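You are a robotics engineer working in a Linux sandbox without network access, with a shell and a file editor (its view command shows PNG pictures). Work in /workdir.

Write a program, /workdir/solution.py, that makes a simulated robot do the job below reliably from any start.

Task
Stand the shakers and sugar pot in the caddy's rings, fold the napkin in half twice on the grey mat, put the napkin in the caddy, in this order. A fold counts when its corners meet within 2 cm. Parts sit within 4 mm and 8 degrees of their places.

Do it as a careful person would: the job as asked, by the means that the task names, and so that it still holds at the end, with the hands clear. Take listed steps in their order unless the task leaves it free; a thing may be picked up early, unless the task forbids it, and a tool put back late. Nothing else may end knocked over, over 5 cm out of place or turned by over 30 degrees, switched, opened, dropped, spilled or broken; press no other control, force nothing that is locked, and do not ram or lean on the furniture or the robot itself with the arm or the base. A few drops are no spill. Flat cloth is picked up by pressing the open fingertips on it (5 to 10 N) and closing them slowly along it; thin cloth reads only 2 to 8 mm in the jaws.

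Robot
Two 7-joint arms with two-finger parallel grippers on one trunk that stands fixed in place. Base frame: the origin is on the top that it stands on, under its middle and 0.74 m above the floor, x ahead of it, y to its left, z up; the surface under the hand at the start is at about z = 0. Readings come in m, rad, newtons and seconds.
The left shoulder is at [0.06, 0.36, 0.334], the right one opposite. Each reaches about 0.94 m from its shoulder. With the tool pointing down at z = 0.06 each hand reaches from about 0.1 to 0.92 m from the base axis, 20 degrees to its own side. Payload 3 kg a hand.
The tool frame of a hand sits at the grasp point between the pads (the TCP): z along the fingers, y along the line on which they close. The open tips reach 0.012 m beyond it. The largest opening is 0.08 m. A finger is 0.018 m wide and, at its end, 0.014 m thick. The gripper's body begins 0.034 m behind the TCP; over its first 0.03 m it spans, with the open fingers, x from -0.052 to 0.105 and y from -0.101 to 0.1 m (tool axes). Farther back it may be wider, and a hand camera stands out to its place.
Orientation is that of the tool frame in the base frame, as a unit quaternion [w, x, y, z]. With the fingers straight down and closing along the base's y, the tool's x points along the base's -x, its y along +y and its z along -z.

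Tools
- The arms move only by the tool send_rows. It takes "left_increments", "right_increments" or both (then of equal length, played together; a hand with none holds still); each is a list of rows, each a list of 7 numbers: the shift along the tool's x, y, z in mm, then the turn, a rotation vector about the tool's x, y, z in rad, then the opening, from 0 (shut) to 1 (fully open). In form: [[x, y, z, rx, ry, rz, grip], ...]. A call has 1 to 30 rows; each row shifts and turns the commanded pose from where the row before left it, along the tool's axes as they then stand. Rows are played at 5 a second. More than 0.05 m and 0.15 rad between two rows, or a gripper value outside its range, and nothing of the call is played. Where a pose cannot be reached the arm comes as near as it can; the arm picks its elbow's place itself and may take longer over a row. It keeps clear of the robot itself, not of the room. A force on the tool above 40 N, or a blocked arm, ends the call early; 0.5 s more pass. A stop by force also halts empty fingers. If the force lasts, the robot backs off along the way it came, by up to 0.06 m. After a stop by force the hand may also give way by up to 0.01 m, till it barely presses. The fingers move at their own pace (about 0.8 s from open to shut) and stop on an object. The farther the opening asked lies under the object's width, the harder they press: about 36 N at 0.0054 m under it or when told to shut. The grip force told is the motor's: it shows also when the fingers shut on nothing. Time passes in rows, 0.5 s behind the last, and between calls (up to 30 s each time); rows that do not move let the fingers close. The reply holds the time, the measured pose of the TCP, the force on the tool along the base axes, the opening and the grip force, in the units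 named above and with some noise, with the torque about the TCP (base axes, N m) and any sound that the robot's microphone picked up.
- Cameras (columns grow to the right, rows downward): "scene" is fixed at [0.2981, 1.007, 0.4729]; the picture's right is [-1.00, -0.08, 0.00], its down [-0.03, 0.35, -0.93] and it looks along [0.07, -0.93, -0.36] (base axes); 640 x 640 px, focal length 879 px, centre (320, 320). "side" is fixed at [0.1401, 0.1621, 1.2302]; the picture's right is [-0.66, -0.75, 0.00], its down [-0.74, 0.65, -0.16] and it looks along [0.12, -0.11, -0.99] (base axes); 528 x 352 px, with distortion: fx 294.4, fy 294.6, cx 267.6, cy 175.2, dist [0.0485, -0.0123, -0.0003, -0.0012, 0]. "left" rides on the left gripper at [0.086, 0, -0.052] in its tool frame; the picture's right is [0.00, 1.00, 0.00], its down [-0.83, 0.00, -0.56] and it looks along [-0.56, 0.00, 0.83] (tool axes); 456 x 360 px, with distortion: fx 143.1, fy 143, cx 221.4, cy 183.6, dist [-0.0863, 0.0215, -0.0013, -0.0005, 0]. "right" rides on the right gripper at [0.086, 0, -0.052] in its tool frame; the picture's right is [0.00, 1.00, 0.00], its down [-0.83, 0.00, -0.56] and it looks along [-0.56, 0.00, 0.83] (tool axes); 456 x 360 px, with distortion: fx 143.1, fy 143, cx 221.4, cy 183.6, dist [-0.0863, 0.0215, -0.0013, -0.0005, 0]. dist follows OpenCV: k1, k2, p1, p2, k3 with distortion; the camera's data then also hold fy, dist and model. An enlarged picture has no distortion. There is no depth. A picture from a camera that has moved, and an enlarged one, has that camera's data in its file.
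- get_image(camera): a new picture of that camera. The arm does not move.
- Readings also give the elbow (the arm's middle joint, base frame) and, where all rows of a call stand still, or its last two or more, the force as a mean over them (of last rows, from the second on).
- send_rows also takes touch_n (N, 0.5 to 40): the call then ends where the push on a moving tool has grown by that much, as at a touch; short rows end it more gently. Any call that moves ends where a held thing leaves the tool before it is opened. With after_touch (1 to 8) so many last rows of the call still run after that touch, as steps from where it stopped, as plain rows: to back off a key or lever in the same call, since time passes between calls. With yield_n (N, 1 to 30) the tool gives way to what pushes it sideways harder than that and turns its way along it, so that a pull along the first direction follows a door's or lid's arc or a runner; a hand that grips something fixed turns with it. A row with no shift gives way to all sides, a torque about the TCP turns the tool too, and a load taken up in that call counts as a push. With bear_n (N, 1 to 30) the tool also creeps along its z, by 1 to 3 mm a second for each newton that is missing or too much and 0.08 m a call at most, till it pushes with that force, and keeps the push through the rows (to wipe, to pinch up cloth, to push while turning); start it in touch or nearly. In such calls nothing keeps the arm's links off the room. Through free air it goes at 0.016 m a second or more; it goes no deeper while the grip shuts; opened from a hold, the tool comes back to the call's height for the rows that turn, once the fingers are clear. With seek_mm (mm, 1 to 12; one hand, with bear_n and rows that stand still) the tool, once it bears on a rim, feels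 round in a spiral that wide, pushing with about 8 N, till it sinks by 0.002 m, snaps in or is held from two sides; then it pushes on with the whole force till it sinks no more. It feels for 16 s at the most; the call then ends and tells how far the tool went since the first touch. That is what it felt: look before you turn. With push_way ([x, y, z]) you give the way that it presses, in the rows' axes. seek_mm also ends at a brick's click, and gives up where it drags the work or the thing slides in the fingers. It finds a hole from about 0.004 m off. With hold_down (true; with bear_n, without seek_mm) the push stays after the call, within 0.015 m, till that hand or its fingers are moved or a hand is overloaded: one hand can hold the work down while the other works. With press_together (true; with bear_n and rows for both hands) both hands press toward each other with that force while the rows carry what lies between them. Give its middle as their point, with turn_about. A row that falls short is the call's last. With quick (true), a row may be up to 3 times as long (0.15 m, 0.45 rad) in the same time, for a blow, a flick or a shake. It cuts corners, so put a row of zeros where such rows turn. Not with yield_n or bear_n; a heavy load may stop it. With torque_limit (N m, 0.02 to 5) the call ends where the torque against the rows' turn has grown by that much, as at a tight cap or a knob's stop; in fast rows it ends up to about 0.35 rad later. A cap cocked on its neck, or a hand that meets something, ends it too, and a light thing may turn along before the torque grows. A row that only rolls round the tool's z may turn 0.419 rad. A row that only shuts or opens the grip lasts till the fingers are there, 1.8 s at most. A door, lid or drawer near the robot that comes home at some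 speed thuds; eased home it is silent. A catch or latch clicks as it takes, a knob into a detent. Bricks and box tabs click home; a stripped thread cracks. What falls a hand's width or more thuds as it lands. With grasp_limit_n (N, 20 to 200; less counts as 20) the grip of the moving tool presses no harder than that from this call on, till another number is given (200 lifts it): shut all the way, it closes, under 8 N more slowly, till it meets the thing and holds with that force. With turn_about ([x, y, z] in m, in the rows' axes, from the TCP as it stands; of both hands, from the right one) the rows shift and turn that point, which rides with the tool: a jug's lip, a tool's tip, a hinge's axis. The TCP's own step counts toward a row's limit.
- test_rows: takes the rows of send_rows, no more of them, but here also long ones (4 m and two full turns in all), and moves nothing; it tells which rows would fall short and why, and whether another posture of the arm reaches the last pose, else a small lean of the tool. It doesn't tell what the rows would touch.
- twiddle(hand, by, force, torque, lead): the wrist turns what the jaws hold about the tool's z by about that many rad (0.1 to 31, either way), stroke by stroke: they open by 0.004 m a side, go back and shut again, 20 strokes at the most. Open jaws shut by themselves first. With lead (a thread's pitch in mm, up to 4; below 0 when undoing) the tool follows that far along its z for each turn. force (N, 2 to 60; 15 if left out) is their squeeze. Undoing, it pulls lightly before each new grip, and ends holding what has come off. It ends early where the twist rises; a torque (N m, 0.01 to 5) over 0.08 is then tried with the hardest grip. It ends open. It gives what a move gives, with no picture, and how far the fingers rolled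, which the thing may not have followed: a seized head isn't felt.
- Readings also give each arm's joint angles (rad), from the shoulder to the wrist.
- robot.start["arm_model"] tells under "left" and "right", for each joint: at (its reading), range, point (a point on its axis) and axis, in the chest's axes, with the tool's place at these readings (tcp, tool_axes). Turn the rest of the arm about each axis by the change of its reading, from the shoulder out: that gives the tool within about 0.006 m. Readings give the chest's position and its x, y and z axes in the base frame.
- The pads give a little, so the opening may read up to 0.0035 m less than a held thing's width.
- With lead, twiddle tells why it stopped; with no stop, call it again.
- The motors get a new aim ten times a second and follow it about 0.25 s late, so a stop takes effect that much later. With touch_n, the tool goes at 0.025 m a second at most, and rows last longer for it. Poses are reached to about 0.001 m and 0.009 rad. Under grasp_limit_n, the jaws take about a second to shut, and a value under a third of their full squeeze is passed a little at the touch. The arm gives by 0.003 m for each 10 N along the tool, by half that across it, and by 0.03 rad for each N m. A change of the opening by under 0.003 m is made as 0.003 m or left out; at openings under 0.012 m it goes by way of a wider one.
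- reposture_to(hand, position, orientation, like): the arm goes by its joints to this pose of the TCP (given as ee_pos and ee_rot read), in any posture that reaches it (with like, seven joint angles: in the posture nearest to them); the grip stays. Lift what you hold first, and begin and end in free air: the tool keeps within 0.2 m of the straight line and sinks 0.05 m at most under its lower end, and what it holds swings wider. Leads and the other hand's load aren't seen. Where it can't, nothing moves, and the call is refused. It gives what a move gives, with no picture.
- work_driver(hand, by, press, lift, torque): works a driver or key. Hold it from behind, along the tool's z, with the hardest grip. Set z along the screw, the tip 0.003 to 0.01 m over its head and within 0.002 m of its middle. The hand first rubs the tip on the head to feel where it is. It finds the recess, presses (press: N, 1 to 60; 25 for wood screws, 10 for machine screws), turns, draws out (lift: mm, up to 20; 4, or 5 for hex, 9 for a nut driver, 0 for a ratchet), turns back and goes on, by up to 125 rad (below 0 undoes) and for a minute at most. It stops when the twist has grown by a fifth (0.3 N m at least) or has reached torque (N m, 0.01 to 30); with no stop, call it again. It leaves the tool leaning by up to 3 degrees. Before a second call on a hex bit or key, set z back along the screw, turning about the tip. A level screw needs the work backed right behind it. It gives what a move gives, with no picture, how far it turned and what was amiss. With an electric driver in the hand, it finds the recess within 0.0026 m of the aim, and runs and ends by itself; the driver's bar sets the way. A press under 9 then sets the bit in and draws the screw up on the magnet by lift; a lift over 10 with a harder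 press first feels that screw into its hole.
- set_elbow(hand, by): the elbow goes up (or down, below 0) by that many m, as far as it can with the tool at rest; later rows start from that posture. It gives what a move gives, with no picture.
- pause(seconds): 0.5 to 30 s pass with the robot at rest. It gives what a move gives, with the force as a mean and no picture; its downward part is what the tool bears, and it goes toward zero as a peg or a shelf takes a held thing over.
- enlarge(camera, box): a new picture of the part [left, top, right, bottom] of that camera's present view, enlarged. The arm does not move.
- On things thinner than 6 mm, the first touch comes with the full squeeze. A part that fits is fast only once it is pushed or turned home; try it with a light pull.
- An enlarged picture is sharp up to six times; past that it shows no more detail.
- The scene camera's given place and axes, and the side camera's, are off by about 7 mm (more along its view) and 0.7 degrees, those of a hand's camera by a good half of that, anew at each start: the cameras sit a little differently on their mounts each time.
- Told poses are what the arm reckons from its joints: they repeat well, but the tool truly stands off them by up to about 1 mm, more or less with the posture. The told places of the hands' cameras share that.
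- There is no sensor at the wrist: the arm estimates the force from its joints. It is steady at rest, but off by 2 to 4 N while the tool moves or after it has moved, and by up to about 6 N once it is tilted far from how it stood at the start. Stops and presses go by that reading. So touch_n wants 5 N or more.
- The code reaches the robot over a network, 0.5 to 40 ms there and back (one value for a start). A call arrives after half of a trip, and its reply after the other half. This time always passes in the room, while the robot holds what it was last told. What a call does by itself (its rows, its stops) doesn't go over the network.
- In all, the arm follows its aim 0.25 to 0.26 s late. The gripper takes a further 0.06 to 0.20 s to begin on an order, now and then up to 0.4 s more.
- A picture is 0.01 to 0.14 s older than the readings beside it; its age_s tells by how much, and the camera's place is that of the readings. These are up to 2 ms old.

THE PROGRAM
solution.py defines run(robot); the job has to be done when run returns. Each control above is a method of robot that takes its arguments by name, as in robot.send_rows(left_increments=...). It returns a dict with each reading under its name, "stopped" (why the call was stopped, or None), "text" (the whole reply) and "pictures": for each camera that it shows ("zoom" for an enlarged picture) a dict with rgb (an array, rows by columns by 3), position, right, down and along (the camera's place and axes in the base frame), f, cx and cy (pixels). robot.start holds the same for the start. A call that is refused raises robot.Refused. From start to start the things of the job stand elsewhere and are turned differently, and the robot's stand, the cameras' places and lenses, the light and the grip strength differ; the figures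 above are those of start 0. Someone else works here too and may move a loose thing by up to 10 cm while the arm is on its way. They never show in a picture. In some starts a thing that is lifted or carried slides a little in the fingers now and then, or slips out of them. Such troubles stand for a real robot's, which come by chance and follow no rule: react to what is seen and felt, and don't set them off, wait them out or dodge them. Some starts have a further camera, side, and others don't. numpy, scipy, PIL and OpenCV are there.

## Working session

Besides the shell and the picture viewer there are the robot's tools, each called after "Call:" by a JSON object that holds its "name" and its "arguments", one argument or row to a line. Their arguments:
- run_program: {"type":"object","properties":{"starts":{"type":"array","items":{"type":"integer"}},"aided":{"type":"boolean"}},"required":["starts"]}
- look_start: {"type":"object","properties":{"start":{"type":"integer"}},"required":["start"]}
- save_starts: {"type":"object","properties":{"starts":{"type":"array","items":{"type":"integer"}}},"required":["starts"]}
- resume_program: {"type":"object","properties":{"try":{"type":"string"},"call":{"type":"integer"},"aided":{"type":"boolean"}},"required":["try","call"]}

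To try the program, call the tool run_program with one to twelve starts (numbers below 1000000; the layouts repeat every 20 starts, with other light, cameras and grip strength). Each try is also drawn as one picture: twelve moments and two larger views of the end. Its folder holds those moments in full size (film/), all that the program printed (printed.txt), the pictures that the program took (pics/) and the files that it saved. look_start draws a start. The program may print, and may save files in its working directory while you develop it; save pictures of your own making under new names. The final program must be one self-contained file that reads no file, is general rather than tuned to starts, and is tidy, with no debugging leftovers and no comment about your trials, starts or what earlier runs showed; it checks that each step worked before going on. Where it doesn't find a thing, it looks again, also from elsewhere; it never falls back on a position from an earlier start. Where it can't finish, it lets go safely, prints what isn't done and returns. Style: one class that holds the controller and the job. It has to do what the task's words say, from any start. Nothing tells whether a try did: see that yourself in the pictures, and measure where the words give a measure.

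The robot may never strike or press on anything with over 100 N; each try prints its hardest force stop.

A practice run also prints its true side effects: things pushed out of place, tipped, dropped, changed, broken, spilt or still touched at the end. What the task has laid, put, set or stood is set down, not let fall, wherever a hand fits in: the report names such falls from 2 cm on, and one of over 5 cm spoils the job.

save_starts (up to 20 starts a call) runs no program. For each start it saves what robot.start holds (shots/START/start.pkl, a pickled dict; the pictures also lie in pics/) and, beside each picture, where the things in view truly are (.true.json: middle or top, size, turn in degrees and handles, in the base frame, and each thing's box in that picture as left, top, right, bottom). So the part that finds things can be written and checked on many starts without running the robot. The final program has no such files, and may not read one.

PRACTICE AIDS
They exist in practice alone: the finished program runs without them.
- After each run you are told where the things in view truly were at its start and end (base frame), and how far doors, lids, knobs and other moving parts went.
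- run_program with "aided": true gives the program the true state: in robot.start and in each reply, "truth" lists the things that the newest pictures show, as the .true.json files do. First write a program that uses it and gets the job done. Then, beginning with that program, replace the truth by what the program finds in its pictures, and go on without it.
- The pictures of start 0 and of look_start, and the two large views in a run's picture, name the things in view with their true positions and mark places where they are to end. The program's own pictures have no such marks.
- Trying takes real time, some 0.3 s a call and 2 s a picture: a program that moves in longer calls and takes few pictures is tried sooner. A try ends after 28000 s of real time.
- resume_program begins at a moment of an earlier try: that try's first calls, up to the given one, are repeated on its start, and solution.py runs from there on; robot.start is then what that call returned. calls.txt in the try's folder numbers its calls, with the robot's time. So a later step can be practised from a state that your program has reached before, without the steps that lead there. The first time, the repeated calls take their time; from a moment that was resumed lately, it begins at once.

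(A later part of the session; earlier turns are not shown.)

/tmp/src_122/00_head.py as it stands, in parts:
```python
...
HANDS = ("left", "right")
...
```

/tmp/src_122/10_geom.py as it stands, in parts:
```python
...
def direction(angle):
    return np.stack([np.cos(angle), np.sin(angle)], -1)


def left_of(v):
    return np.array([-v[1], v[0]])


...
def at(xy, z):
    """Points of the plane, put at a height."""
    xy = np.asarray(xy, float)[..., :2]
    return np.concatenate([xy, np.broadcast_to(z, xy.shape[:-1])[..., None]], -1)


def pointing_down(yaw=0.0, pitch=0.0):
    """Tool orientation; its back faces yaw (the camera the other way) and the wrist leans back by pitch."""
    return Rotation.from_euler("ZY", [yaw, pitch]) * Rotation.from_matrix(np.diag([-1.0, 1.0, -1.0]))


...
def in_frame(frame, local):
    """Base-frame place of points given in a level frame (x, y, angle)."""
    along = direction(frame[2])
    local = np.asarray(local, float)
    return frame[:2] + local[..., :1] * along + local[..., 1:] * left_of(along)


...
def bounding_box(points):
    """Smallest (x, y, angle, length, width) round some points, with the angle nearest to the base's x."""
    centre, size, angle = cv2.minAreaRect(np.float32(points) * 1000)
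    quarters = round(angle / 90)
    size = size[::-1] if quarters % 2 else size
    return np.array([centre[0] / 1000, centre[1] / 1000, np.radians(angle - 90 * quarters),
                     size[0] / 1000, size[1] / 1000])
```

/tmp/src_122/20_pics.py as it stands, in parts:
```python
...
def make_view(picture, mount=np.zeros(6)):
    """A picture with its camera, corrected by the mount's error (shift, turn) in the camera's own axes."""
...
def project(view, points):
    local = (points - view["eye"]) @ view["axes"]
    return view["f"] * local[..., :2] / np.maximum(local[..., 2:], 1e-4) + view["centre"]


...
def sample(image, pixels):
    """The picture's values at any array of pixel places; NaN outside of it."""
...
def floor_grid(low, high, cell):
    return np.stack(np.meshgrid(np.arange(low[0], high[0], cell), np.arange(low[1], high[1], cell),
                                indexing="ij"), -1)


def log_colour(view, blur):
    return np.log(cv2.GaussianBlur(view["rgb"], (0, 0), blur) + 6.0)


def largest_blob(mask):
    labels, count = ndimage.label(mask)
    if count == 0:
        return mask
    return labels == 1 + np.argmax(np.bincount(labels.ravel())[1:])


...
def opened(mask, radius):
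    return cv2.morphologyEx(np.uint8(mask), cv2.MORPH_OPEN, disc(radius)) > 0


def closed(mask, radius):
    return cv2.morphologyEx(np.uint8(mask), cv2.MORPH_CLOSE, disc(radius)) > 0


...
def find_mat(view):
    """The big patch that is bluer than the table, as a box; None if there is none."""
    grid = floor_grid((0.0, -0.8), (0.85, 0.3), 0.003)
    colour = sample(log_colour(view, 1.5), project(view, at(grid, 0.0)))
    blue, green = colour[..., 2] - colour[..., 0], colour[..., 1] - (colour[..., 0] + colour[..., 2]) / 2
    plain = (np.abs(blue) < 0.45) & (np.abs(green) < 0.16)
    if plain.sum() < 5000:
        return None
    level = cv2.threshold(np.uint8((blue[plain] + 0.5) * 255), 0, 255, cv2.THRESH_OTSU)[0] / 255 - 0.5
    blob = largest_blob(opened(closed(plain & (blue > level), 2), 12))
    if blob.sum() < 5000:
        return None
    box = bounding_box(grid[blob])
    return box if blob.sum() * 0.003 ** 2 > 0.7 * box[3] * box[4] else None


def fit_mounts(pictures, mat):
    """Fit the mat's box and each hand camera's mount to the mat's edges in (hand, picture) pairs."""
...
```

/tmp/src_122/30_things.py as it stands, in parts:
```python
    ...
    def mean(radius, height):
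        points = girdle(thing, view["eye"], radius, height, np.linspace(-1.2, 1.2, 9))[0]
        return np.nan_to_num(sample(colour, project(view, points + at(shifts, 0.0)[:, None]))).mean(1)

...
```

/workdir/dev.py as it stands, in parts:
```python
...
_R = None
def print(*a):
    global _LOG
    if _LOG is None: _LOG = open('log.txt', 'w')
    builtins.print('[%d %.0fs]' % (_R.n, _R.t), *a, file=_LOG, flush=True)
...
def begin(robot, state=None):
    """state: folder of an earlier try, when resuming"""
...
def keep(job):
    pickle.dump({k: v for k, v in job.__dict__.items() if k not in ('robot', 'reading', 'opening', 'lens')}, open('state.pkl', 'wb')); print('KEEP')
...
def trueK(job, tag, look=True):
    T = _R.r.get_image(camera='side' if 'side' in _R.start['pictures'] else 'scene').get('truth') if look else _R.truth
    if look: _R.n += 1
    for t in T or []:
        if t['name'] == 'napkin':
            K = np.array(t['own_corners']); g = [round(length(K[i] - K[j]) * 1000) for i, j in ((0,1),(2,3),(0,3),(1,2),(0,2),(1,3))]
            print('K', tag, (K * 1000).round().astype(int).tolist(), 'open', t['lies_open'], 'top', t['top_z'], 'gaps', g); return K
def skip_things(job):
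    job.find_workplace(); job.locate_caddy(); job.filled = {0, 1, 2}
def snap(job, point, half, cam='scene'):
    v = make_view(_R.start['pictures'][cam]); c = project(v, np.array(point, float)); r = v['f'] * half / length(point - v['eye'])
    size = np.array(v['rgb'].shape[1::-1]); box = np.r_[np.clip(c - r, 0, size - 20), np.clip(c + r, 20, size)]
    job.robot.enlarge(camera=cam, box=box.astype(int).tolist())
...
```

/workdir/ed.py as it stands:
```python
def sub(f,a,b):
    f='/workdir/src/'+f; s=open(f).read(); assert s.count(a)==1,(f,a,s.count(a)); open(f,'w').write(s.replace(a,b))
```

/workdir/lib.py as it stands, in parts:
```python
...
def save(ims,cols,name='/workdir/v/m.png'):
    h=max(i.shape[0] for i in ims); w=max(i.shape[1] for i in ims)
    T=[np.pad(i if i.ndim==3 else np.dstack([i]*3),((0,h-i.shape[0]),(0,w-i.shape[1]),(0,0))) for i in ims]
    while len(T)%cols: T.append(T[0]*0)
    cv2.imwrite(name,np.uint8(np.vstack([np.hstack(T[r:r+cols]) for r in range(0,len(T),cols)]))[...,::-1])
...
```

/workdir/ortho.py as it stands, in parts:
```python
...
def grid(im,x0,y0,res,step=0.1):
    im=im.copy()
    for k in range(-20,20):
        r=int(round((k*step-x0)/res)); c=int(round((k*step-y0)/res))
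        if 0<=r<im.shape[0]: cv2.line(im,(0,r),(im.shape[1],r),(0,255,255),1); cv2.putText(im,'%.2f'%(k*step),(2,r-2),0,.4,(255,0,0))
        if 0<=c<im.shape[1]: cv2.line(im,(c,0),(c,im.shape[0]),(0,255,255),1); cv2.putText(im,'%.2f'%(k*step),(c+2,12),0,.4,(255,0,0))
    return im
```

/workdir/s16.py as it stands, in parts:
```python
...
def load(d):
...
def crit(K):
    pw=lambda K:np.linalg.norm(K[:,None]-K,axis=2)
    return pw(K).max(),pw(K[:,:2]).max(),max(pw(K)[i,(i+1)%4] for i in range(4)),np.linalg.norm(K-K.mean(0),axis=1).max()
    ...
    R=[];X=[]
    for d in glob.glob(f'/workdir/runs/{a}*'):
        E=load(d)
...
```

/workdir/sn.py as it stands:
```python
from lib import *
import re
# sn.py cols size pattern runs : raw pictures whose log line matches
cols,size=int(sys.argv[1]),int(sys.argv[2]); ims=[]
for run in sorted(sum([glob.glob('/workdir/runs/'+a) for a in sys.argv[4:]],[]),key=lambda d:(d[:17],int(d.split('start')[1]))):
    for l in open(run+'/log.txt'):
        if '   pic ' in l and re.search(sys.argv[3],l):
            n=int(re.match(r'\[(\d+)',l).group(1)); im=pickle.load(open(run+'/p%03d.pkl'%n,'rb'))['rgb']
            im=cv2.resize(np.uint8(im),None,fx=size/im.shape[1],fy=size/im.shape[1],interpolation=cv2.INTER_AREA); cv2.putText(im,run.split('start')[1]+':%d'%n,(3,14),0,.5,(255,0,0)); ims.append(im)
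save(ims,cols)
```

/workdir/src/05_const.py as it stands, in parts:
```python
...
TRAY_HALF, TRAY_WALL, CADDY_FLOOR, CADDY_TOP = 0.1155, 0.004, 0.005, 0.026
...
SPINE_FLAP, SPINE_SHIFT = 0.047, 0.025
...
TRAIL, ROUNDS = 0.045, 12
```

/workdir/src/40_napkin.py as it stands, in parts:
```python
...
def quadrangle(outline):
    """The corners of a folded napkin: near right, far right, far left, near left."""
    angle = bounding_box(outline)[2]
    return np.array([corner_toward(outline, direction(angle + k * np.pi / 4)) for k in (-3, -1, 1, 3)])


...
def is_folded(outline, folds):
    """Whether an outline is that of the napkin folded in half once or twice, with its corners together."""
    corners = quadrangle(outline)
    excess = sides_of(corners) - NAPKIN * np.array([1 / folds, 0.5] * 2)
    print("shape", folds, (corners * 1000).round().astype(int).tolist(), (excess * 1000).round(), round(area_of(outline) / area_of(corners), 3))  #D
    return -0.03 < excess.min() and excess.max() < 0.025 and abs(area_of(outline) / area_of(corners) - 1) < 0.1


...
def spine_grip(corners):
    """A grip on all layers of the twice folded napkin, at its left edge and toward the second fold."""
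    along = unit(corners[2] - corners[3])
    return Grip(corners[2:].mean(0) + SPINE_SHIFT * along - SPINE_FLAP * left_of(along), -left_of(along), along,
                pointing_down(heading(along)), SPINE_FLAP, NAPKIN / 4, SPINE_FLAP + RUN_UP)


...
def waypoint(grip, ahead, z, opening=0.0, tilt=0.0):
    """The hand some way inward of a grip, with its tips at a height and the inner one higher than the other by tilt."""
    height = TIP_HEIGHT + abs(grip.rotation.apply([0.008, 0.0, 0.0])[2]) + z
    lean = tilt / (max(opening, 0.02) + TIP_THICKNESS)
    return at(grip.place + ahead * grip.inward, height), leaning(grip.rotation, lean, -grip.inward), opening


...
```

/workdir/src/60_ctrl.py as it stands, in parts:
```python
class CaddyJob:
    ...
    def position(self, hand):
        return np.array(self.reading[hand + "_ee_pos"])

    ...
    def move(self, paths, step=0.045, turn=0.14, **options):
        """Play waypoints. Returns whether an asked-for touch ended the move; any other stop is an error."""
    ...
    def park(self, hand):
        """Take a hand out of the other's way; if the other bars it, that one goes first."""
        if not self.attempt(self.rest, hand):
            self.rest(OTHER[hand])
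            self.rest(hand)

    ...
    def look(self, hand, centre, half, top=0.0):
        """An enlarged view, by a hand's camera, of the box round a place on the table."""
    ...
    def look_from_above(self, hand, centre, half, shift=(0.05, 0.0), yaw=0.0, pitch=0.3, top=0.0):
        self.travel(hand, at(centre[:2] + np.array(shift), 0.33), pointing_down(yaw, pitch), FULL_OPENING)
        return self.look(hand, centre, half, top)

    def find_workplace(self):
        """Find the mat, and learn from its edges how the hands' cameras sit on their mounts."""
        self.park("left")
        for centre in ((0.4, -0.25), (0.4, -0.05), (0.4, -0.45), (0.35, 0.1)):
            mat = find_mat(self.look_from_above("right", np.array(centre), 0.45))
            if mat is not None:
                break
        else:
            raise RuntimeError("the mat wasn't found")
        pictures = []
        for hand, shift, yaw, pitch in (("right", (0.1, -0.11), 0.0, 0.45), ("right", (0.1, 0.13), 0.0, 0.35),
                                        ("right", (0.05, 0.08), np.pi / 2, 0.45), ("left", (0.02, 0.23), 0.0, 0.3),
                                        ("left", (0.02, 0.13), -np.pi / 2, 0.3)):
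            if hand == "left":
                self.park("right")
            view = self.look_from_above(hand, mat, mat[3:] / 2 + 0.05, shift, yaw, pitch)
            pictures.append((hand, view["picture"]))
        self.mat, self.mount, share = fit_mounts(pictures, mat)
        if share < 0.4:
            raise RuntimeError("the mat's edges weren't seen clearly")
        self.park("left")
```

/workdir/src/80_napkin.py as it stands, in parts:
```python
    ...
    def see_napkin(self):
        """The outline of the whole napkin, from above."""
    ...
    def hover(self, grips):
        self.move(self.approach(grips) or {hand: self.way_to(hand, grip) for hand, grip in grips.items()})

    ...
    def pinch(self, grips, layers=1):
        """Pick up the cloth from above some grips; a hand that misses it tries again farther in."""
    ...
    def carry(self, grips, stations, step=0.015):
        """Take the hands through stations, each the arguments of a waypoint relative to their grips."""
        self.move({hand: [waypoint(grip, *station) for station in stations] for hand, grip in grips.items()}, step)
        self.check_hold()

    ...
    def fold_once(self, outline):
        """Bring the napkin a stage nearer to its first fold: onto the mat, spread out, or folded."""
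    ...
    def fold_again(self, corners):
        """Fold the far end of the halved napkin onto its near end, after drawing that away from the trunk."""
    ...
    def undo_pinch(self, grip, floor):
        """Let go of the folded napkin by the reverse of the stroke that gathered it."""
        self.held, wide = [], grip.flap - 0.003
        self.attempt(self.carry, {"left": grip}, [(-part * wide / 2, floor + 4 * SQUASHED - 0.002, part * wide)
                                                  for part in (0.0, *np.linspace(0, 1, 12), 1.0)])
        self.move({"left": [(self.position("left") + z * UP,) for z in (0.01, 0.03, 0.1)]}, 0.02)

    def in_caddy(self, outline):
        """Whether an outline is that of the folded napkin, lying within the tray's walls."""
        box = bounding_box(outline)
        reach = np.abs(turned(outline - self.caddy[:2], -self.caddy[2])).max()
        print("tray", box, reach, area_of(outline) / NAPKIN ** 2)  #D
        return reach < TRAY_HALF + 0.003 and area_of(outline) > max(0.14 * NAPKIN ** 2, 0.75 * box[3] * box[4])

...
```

```bash
cd /workdir; python3 sn.py 3 420 look_from_above 135_start43; sed -n 1,74p src/20_pics.py
```

```text
# ---------------------------------------------------------------- pictures

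def make_view(picture, mount=np.zeros(6)):
    """A picture with its camera, corrected by the mount's error (shift, turn) in the camera's own axes."""
    axes = np.array([picture["right"], picture["down"], picture["along"]], float).T
    return {"picture": picture, "rgb": np.float32(picture["rgb"]), "f": picture["f"],
            "centre": np.array([picture["cx"], picture["cy"]]) - 0.5,
            "eye": np.array(picture["position"]) + axes @ mount[:3],
            "axes": axes @ Rotation.from_rotvec(mount[3:]).as_matrix()}


def project(view, points):
    local = (points - view["eye"]) @ view["axes"]
    return view["f"] * local[..., :2] / np.maximum(local[..., 2:], 1e-4) + view["centre"]


def on_plane(view, pixels, z=0.0):
    rays = at((pixels - view["centre"]) / view["f"], 1.0) @ view["axes"].T
    return (view["eye"] + rays * ((z - view["eye"][2]) / rays[..., 2:]))[..., :2]


def sample(image, pixels):
    """The picture's values at any array of pixel places; NaN outside of it."""
    flat = np.float32(np.clip(pixels, -1e4, 1e4)).reshape(-1, 2)
    padded = np.concatenate([flat, np.zeros((-len(flat) % 1024, 2), np.float32)]).reshape(-1, 1024, 2)
    values = cv2.remap(image, padded, None, cv2.INTER_LINEAR, borderMode=cv2.BORDER_CONSTANT,
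                       borderValue=(np.nan,) * 4)
    return values.reshape((-1,) + image.shape[2:])[:len(flat)].reshape(pixels.shape[:-1] + image.shape[2:])


def floor_grid(low, high, cell):
    return np.stack(np.meshgrid(np.arange(low[0], high[0], cell), np.arange(low[1], high[1], cell),
                                indexing="ij"), -1)


def log_colour(view, blur):
    return np.log(cv2.GaussianBlur(view["rgb"], (0, 0), blur) + 6.0)


def largest_blob(mask):
    labels, count = ndimage.label(mask)
    if count == 0:
        return mask
    return labels == 1 + np.argmax(np.bincount(labels.ravel())[1:])


def disc(radius):
    return cv2.getStructuringElement(cv2.MORPH_ELLIPSE, (2 * radius + 1, 2 * radius + 1))


def opened(mask, radius):
    return cv2.morphologyEx(np.uint8(mask), cv2.MORPH_OPEN, disc(radius)) > 0


def closed(mask, radius):
    return cv2.morphologyEx(np.uint8(mask), cv2.MORPH_CLOSE, disc(radius)) > 0


def steps_across(view, image, points, normals, reach, least):
    """Pixels where the image rises most steeply near 3D points along their normals, and which were found."""
    offsets = np.arange(-reach, reach + 1e-6, 0.0005)
    profiles = sample(image, project(view, points[:, None] + offsets[:, None] * normals[:, None]))
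    slopes = np.nan_to_num(profiles[:, 4:] - profiles[:, :-4])
    best = np.clip(np.argmax(slopes, 1), 1, slopes.shape[1] - 2)
    before, peak, after = (slopes[np.arange(len(best)), best + k] for k in (-1, 0, 1))
    shift = np.clip((after - before) / (2 * (2 * peak - before - after) + 1e-9), -1, 1)
    found = (peak > least) & (peak >= np.maximum(before, after))
    return project(view, points + (offsets[best + 2] + 0.0005 * shift)[:, None] * normals), found


# ---------------------------------------------------------------- the mat, and the cameras' mounts
```

View /workdir/v/m.png

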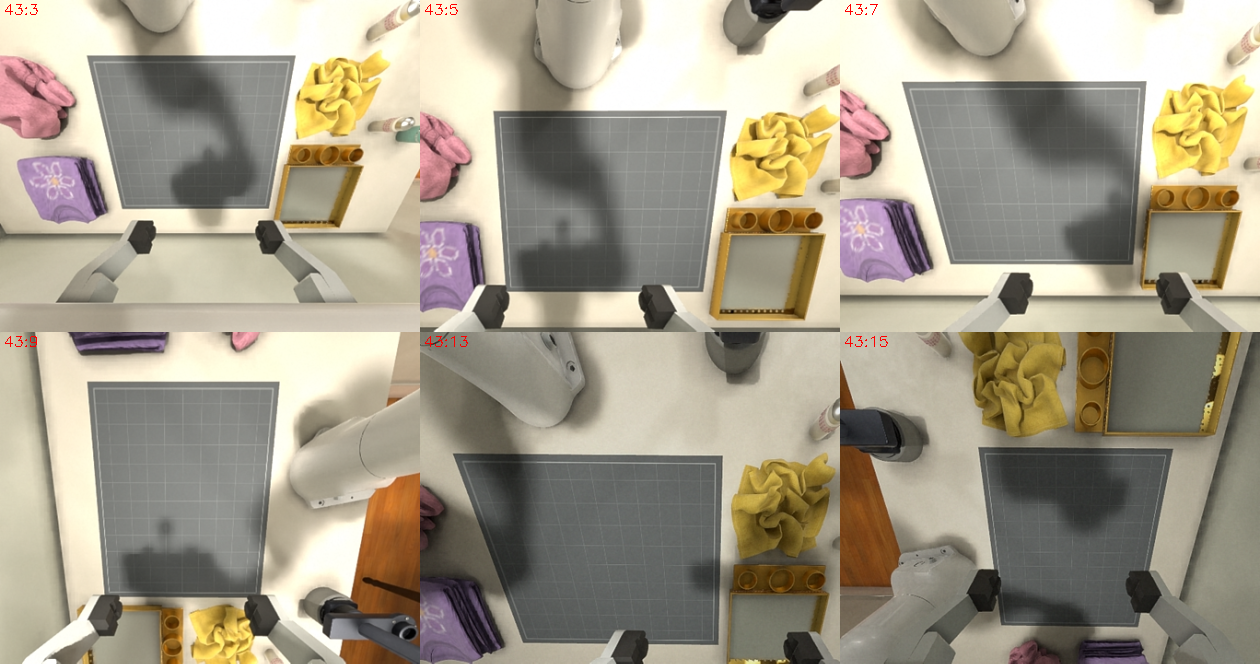

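```bash
cd /workdir; cat lib.py | head -30; cat > m1.py <<'EOF'
from lib import *
import re
# m1.py runs: rough mat box from the first picture
bad=0; n=0
for run in sorted(sum([glob.glob('/workdir/runs/'+a) for a in sys.argv[1:]],[])):
    fs=sorted(glob.glob(run+'/p0*.pkl'))
    if not fs or not os.path.exists(run+'/log.txt') or 'FROM' in open(run+'/log.txt').read(300): continue
    p=pickle.load(open(fs[0],'rb'))
    if p['mat'] is not None: continue
    b=find_mat(make_view(p)); n+=1
    true=np.array([0.4,-0.285,0,0.45,0.54]) - (np.array([.05,.05,0,0,0]) if int(run.split('start')[1])%20==13 else 0)
    if b is None or np.abs(np.array(b)-true).max()>0.02: bad+=1; print(run[14:],None if b is None else np.round(b,3))
print(bad,n)
EOF
python3 m1.py '1[0-3]*'
```

```text
import glob,pickle,time,sys,json
for f in sorted(glob.glob('/workdir/src/[0-4]*.py')): exec(compile(open(f).read(),f,'exec'))
np.set_printoptions(precision=2,suppress=True,linewidth=200)
M18=pickle.load(open('/workdir/mounts018.pkl','rb'))
def V18(s,n):
    d=f'runs/018_start{s}'; p=pickle.load(open(f'/workdir/{d}/{n}.pkl','rb')); return make_view(p,M18[d][p['hand']])
def top(v,lo,hi,cell,z=0.0): return np.uint8(np.nan_to_num(sample(v['rgb'],project(v,at(floor_grid(lo,hi,cell),z)))))
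def save(ims,cols,name='/workdir/v/m.png'):
    h=max(i.shape[0] for i in ims); w=max(i.shape[1] for i in ims)
    T=[np.pad(i if i.ndim==3 else np.dstack([i]*3),((0,h-i.shape[0]),(0,w-i.shape[1]),(0,0))) for i in ims]
    while len(T)%cols: T.append(T[0]*0)
    cv2.imwrite(name,np.uint8(np.vstack([np.hstack(T[r:r+cols]) for r in range(0,len(T),cols)]))[...,::-1])
def P(run,n):
    p=pickle.load(open(f'/workdir/runs/{run}/p{n:03d}.pkl','rb')); return make_view(p,p['mount'])
def pics(run,tag=''):
    import re
    return [int(re.match(r'\[(\d+)',l).group(1)) for l in open(f'/workdir/runs/{run}/log.txt') if '   pic ' in l and tag in l]
def show_nap(v,lo,hi,cell=0.0012,z=0.002,hide=True,label=''):
    m=cloth_mask(v)
    if hide and v['picture'].get('caddy') is not None: m=hide_caddy(v,m,v['picture']['caddy'])
    o=outline_of(v,m,z); im=top(v,lo,hi,cell,z).copy()
    px=lambda p:(int(round((p[1]-lo[1])/cell)),int(round((p[0]-lo[0])/cell)))
    if o is not None:
        for p in o[::4]: cv2.circle(im,px(p),0,(255,0,0),-1)
        for c in corners_of(o):
            cv2.line(im,px(c.point),px(c.point+0.02*c.inward),(0,0,255),1); cv2.putText(im,'%d'%(100*c.merit),px(c.point-0.012*c.inward+[0.005,-0.01]),0,.4,(0,255,255))
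        label+=' %.2f'%(area_of(o)/NAPKIN**2)
    for t in v['picture'].get('truth') or []:
        if t['name']=='napkin':
            for k in t['own_corners']: cv2.circle(im,px(k),2,(255,0,255),-1)Traceback (most recent call last):
  File "/workdir/m1.py", line 7, in <module>
    if not fs or not os.path.exists(run+'/log.txt') or 'FROM' in open(run+'/log.txt').read(300): continue
                     ^^
NameError: name 'os' is not defined. Did you mean: 'fs'? Or did you forget to import 'os'?
```

```bash
cd /workdir; sed -i 's/^import re/import re,os/' m1.py; python3 m1.py '1[0-3]*' '0[2-9]*'
```

```text
121_start140 [ 0.41 -0.29  0.01  0.43  0.52]
135_start43 [ 0.35 -0.26  0.    0.57  0.8 ]
2 481
```

```bash
cd /workdir; python3 - <<'EOF'
from ed import sub
sub('20_pics.py','''    """The big patch that is bluer than the table, as a box; None if there is none."""
''','''    """The big oblong patch that is bluer or darker than the table, as a box; None if there is none."""
''')
sub('20_pics.py','''    level = cv2.threshold(np.uint8((blue[plain] + 0.5) * 255), 0, 255, cv2.THRESH_OTSU)[0] / 255 - 0.5
    blob = largest_blob(opened(closed(plain & (blue > level), 2), 12))
    if blob.sum() < 5000:
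        return None
    box = bounding_box(grid[blob])
    return box if blob.sum() * 0.003 ** 2 > 0.7 * box[3] * box[4] else None
''','''    best, best_fill = None, 0.7
    for level in (255 * (blue + 0.5), 255 - np.exp(colour.mean(2))):
        level = np.uint8(np.nan_to_num(level).clip(0, 255))
        patch = plain & (level > cv2.threshold(level[plain], 0, 255, cv2.THRESH_OTSU)[0])
        blob = largest_blob(opened(closed(patch, 2), 12))
        if blob.sum() > 5000:
            box = bounding_box(grid[blob])
            fill = blob.sum() * 0.003 ** 2 / (box[3] * box[4])
            best, best_fill = (box, fill) if fill > best_fill else (best, best_fill)
    return best
''')
sub('60_ctrl.py','''        """Find the mat, and learn from its edges how the hands' cameras sit on their mounts."""
        self.park("left")
        for centre in ((0.4, -0.25), (0.4, -0.05), (0.4, -0.45), (0.35, 0.1)):
            mat = find_mat(self.look_from_above("right", np.array(centre), 0.45))
            if mat is not None:
                break
        else:
            raise RuntimeError("the mat wasn't found")
        pictures = []
''','''        """Find the mat."""
        self.park("left")
        for centre in ((0.4, -0.25), (0.42, -0.15), (0.4, -0.05), (0.4, -0.45), (0.35, 0.1)):
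            mat = find_mat(self.look_from_above("right", np.array(centre), 0.45))
            if mat is not None and self.calibrate(mat):
                return
        raise RuntimeError("the mat wasn't found")

    def calibrate(self, mat):
        """Learn from the mat's edges where it is and how the hands' cameras sit on their mounts; whether that worked."""
        pictures = []
''')
sub('60_ctrl.py','''        self.mat, self.mount, share = fit_mounts(pictures, mat)
        if share < 0.4:
            raise RuntimeError("the mat's edges weren't seen clearly")
        self.park("left")
''','''        self.park("left")
        mat, mount, share = fit_mounts(pictures, mat)
        if share > 0.4:
            self.mat, self.mount = mat, mount
        return share > 0.4
''')
EOF
python3 m1.py '1[0-3]*' '0[2-9]*'; python3 sn.py 4 330 "fold_again|aim" 135_start49 135_start47; grep "K \|aim \|w \|shape" runs/135_start49/log.txt | cut -c1-170 | tail -28 | head -20
```

```text
121_start140 [ 0.41 -0.29  0.01  0.43  0.52]
135_start43 [ 0.38 -0.28  0.    0.63  0.54]
2 481
[97 157s]    >> swing stopped in row 1 (left hand): the force on the tool changed by as much as was asked; the commanded pose now lies on the row's line, as far along as 
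[97 157s] w span [0.2645 0.    ] [[3.7, 0.4, 0.6], [-4.1, 0.1, -1.8]]
[98 157s] K hung [[253, -25, 357], [275, -31, 52], [559, 2, 47], [583, -13, 363]] open 0.08 top 0.372 gaps [306, 317, 330, 286, 436, 438]
[101 166s] w free left [ 253. -270.] [(array([ 260., -271.]), np.float64(0.92))]
[102 166s] w free right [ 588. -270.] [(array([ 599., -279.]), np.float64(0.9))]
[102 166s] K mid [[254, -79, 113], [263, -275, 1], [598, -275, 7], [578, -73, 109]] open 0.62 top 0.121 gaps [226, 227, 324, 335, 410, 389]
[102 166s] w at [ 260. -271.] [ 599. -279.]
[105 170s] K laid [[251, -249, 14], [264, -280, 1], [599, -277, 8], [582, -234, 5]] open 0.49 top 0.021 gaps [36, 46, 331, 335, 349, 321]
[119 213s] K seen1 [[257, -287, 6], [267, -277, 1], [598, -275, 4], [586, -281, 11]] open 0.5 top 0.017 gaps [15, 15, 329, 331, 341, 319]
[119 213s] shape 1 [[254, -291], [600, -283], [613, -117], [264, -120]] [11. -1. 14.  4.] 0.94
[122 218s]    pic left aim look
[122 218s] aim left -0.006999999999999985 -0.008499999999999987
[123 218s]    pic right aim look
[123 218s] aim right -0.0024999999999999814 -0.001999999999999981
[123 218s] K aimed [[257, -287, 6], [267, -277, 1], [598, -275, 4], [586, -281, 11]] open 0.5 top 0.017 gaps [15, 15, 329, 331, 341, 319]
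[123 218s] w aim [ 603. -125.] [ 597. -281.]
[125 225s] w pinch [0.0023, 0.0096]
[127 225s] K held [[257, -288, 6], [267, -277, 1], [566, -264, 16], [561, -270, 37]] open 0.45 top 0.037 gaps [16, 22, 306, 300, 310, 296]
[129 231s] K mid [[420, -300, 5], [428, -287, 1], [604, -107, 18], [566, -271, 139]] open 0.32 top 0.139 gaps [16, 207, 200, 252, 267, 196]
[129 231s] w at [ 425. -142.] [ 419. -299.]
```

View /workdir/v/m.png

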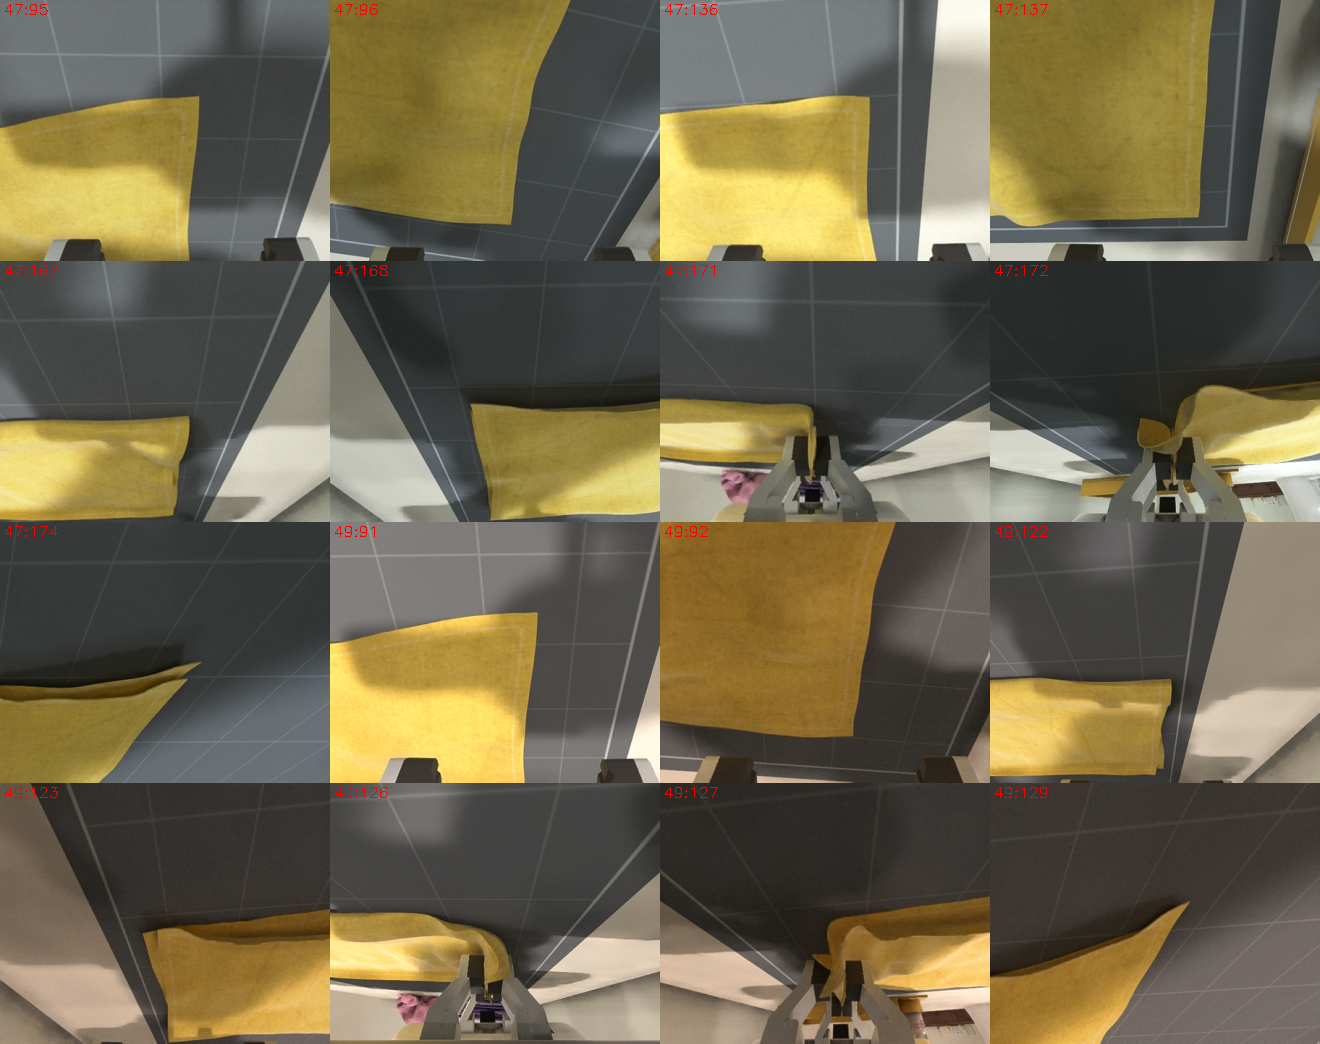

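```bash
cd /workdir; cat > s21.py <<'EOF'
# s21.py runs: pinch widths of fold 1, fold 2 and result
from s16 import *
rows=[]
for a in sys.argv[1:]:
    for d in sorted(glob.glob(f'/workdir/runs/{a}*')):
        E=load(d); L=open(d+'/log.txt').read()
        if not E: continue
        i=L.index('K seen1'); W=lambda s:[(round(float(a)*1e4),round(float(b)*1e4)) for a,b in re.findall(r'w pinch \[([\d.]+), ([\d.]+)\]',s)]
        w1,w2=W(L[:i])[-1],W(L[i:])[-1]; S=[K for t,K in E if t=='seen2'][0]; K=E[0][1]
        rows.append((w2[1],'%s.%-3s %-9s %-9s CD%-9s %3d'%(d[15:17],d[23:],str(w1).replace(' ',''),str(w2).replace(' ',''),str((K[2]-K[3])[:2].tolist()).replace(' ',''),crit(S)[0])))
for i,(_,r) in enumerate(sorted(rows)): print(r,end='\n' if i%4==3 else ' | ')
EOF
python3 s21.py 131 132 133 134 135; cat > m2.py <<'EOF'
from lib import *
p=pickle.load(open('runs/135_start43/p003.pkl','rb')); view=make_view(p)
grid = floor_grid((0.0, -0.8), (0.85, 0.3), 0.003)
colour = sample(log_colour(view, 1.5), project(view, at(grid, 0.0)))
blue, green = colour[..., 2] - colour[..., 0], colour[..., 1] - (colour[..., 0] + colour[..., 2]) / 2
plain = (np.abs(blue) < 0.45) & (np.abs(green) < 0.16); ims=[np.uint8(np.nan_to_num(np.exp(colour)-6))]
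for level in (255 * (blue + 0.5), 255 - np.exp(colour.mean(2))):
    level = np.uint8(np.nan_to_num(level).clip(0, 255))
    patch = plain & (level > cv2.threshold(level[plain], 0, 255, cv2.THRESH_OTSU)[0]); ims.append(patch*255)
save(ims,3)
EOF
python3 m2.py
```

```text
32.28  (19,22)   (40,22)   CD[-14,0]    16 | 35.40  (22,22)   (31,22)   CD[-9,-5]    14 | 32.23  (23,23)   (31,23)   CD[-11,1]    18 | 32.29  (23,21)   (21,23)   CD[-12,5]    22
33.23  (23,23)   (101,23)  CD[-13,0]    14 | 33.26  (21,23)   (37,23)   CD[-19,7]    24 | 33.29  (19,21)   (23,23)   CD[-18,3]    14 | 34.20  (20,23)   (30,23)   CD[-10,3]    15
34.23  (23,23)   (47,23)   CD[-14,-3]   18 | 35.42  (23,23)   (37,23)   CD[-15,0]    20 | 33.27  (21,21)   (32,24)   CD[-1,-6]    26 | 31.24  (22,22)   (28,25)   CD[-14,4]    17
32.24  (19,22)   (28,25)   CD[-13,3]    15 | 32.25  (21,23)   (28,25)   CD[-12,7]    31 | 32.26  (21,23)   (39,25)   CD[-11,-6]   30 | 32.30  (22,25)   (34,25)   CD[-17,3]    23
33.24  (22,22)   (34,25)   CD[-14,3]    30 | 34.21  (22,22)   (29,25)   CD[-10,-6]   16 | 34.24  (19,22)   (31,25)   CD[-14,-1]   14 | 34.30  (22,22)   (22,25)   CD[-12,8]    28
35.46  (20,20)   (27,25)   CD[-13,-4]   22 | 35.48  (22,22)   (34,25)   CD[-13,-3]   14 | 35.50  (22,22)   (87,25)   CD[-10,-7]   13 | 31.20  (20,83)   (40,26)   CD[-24,-9]   15
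31.31  (22,22)   (32,26)   CD[-13,3]    17 | 33.20  (23,23)   (30,26)   CD[-11,6]    21 | 31.21  (22,22)   (27,27)   CD[-11,7]    32 | 31.23  (23,20)   (27,27)   CD[-14,0]    10
32.21  (22,21)   (30,27)   CD[-13,3]    38 | 33.21  (22,22)   (27,27)   CD[-18,-7]   21 | 34.29  (23,21)   (34,27)   CD[-11,1]    21 | 31.26  (23,23)   (37,28)   CD[-15,1]    15
32.27  (21,21)   (28,28)   CD[-13,1]    16 | 33.25  (21,21)   (37,28)   CD[-15,-2]   22 | 33.28  (23,22)   (28,28)   CD[-15,1]    25 | 34.28  (22,22)   (25,28)   CD[-20,5]    25
35.45  (24,21)   (32,28)   CD[-12,-2]   18 | 32.31  (20,20)   (32,29)   CD[-14,-4]   17 | 31.29  (23,23)   (32,30)   CD[-12,2]    13 | 33.22  (22,23)   (32,32)   CD[-13,3]    16
35.47  (21,19)   (25,32)   CD[-3,-11]   28 | 35.53  (23,23)   (34,32)   CD[-15,2]    11 | 33.30  (25,22)   (22,34)   CD[-8,7]     19 | 31.25  (21,21)   (32,35)   CD[-11,4]    22
32.22  (23,23)   (42,35)   CD[-17,0]    22 | 33.31  (22,22)   (32,37)   CD[-14,2]    18 | 32.20  (20,23)   (40,40)   CD[-11,5]    25 | 31.28  (19,22)   (35,41)   CD[-12,0]    22
35.41  (22,20)   (40,42)   CD[-10,6]    11 | 35.44  (21,21)   (31,42)   CD[-11,-1]   19 | 31.22  (22,23)   (29,44)   CD[-11,8]    21 | 31.30  (25,22)   (25,50)   CD[-6,4]     19
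31.27  (24,21)   (24,88)   CD[-8,-8]    15 | 35.49  (23,23)   (23,96)   CD[-12,-6]  211 | 
```

View /workdir/v/m.png

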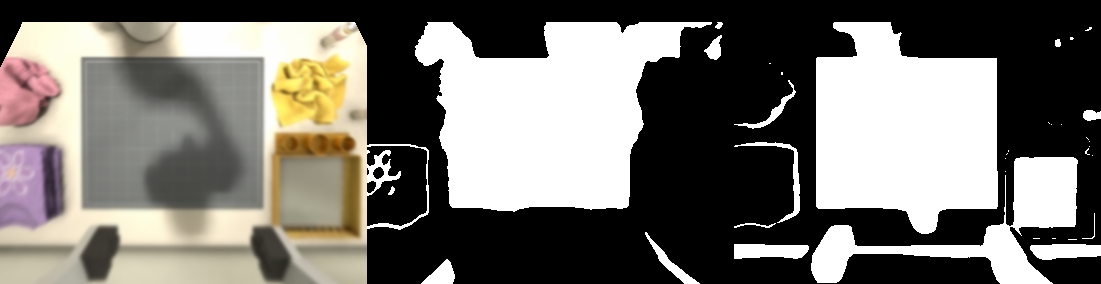

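```bash
cd /workdir; python3 - <<'EOF'
from ed import sub
sub('20_pics.py','''    best, best_fill = None, 0.7
    for level in (255 * (blue + 0.5), 255 - np.exp(colour.mean(2))):
        level = np.uint8(np.nan_to_num(level).clip(0, 255))
        patch = plain & (level > cv2.threshold(level[plain], 0, 255, cv2.THRESH_OTSU)[0])
        blob = largest_blob(opened(closed(patch, 2), 12))
''','''    levels = np.uint8(np.nan_to_num([255 * (blue + 0.5), 255 - np.exp(colour.mean(2))]).clip(0, 255))
    bluer, darker = (level > cv2.threshold(level[plain], 0, 255, cv2.THRESH_OTSU)[0] for level in levels)
    best, best_fill = None, 0.7
    for patch in (bluer, darker, bluer & darker):
        blob = largest_blob(opened(closed(plain & patch, 2), 12))
''')
EOF
python3 m1.py '1[0-3]*' '0[2-9]*'; cat > e.py <<'EOF'
def until(job, folds):
    for _ in range(7):
        job.last = o = job.see_napkin()
        if job.folds == folds: keep(job); return
        if job.folds: is_folded(o, 1); job.fold_again(quadrangle(o))
        else: job.fold_once(o)
def put_in_caddy(self, corners):
        self.park("right")
        self.hover({"left": spine_grip(corners)})
        print("aim4", 0)
        grip = self.pinch({"left": spine_grip(corners)}, 4)["left"]
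        self.look("left", grip.place, 0.09)
        trueK(self, "held", False)
        end = grip._replace(place=in_frame(self.caddy, (0.4 * SPINE_SHIFT - 0.005, 0.098 - grip.flap)),
                            inward=-left_of(direction(self.caddy[2])), rotation=pointing_down(self.caddy[2]))
        before = waypoint(end, 0.241, TRAIL)
        way = [waypoint(grip, -0.01, 0.025), (at((grip.place + before[0][:2]) / 2, TRAIL),), before]
        way += [waypoint(end, *s) for s in ((0.185, TRAIL), (0.131, TRAIL), (0.071, 0.04), (0.037, 0.033), (0.003, 0.025))]
        for w in way:
            self.move({"left": [w]}, 0.007); snap(self, at(self.position("left")[:2] - [0.03, 0.05], 0.02), 0.12, 'side' if 'side' in _R.start['pictures'] else 'scene'); trueK(self, "st", False); print('tcp', [self.position(h).tolist() for h in HANDS])
        self.napkin = self.caddy[:2]
        self.carry({"left": end}, ((0.0, 0.012), (0.0, CADDY_FLOOR + 0.004)), 0.007)
        trueK(self, "laid")
        self.undo_pinch(end, CADDY_FLOOR)
@guarded
def run(robot):
    job = begin(robot)
    skip_things(job); until(job, 2); is_folded(job.last, 2); put_in_caddy(job, quadrangle(job.last)); job.in_caddy(job.see_napkin())
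EOF
sh mk.sh
```

```text
121_start140 [ 0.41 -0.29  0.    0.43  0.52]
1 481
```

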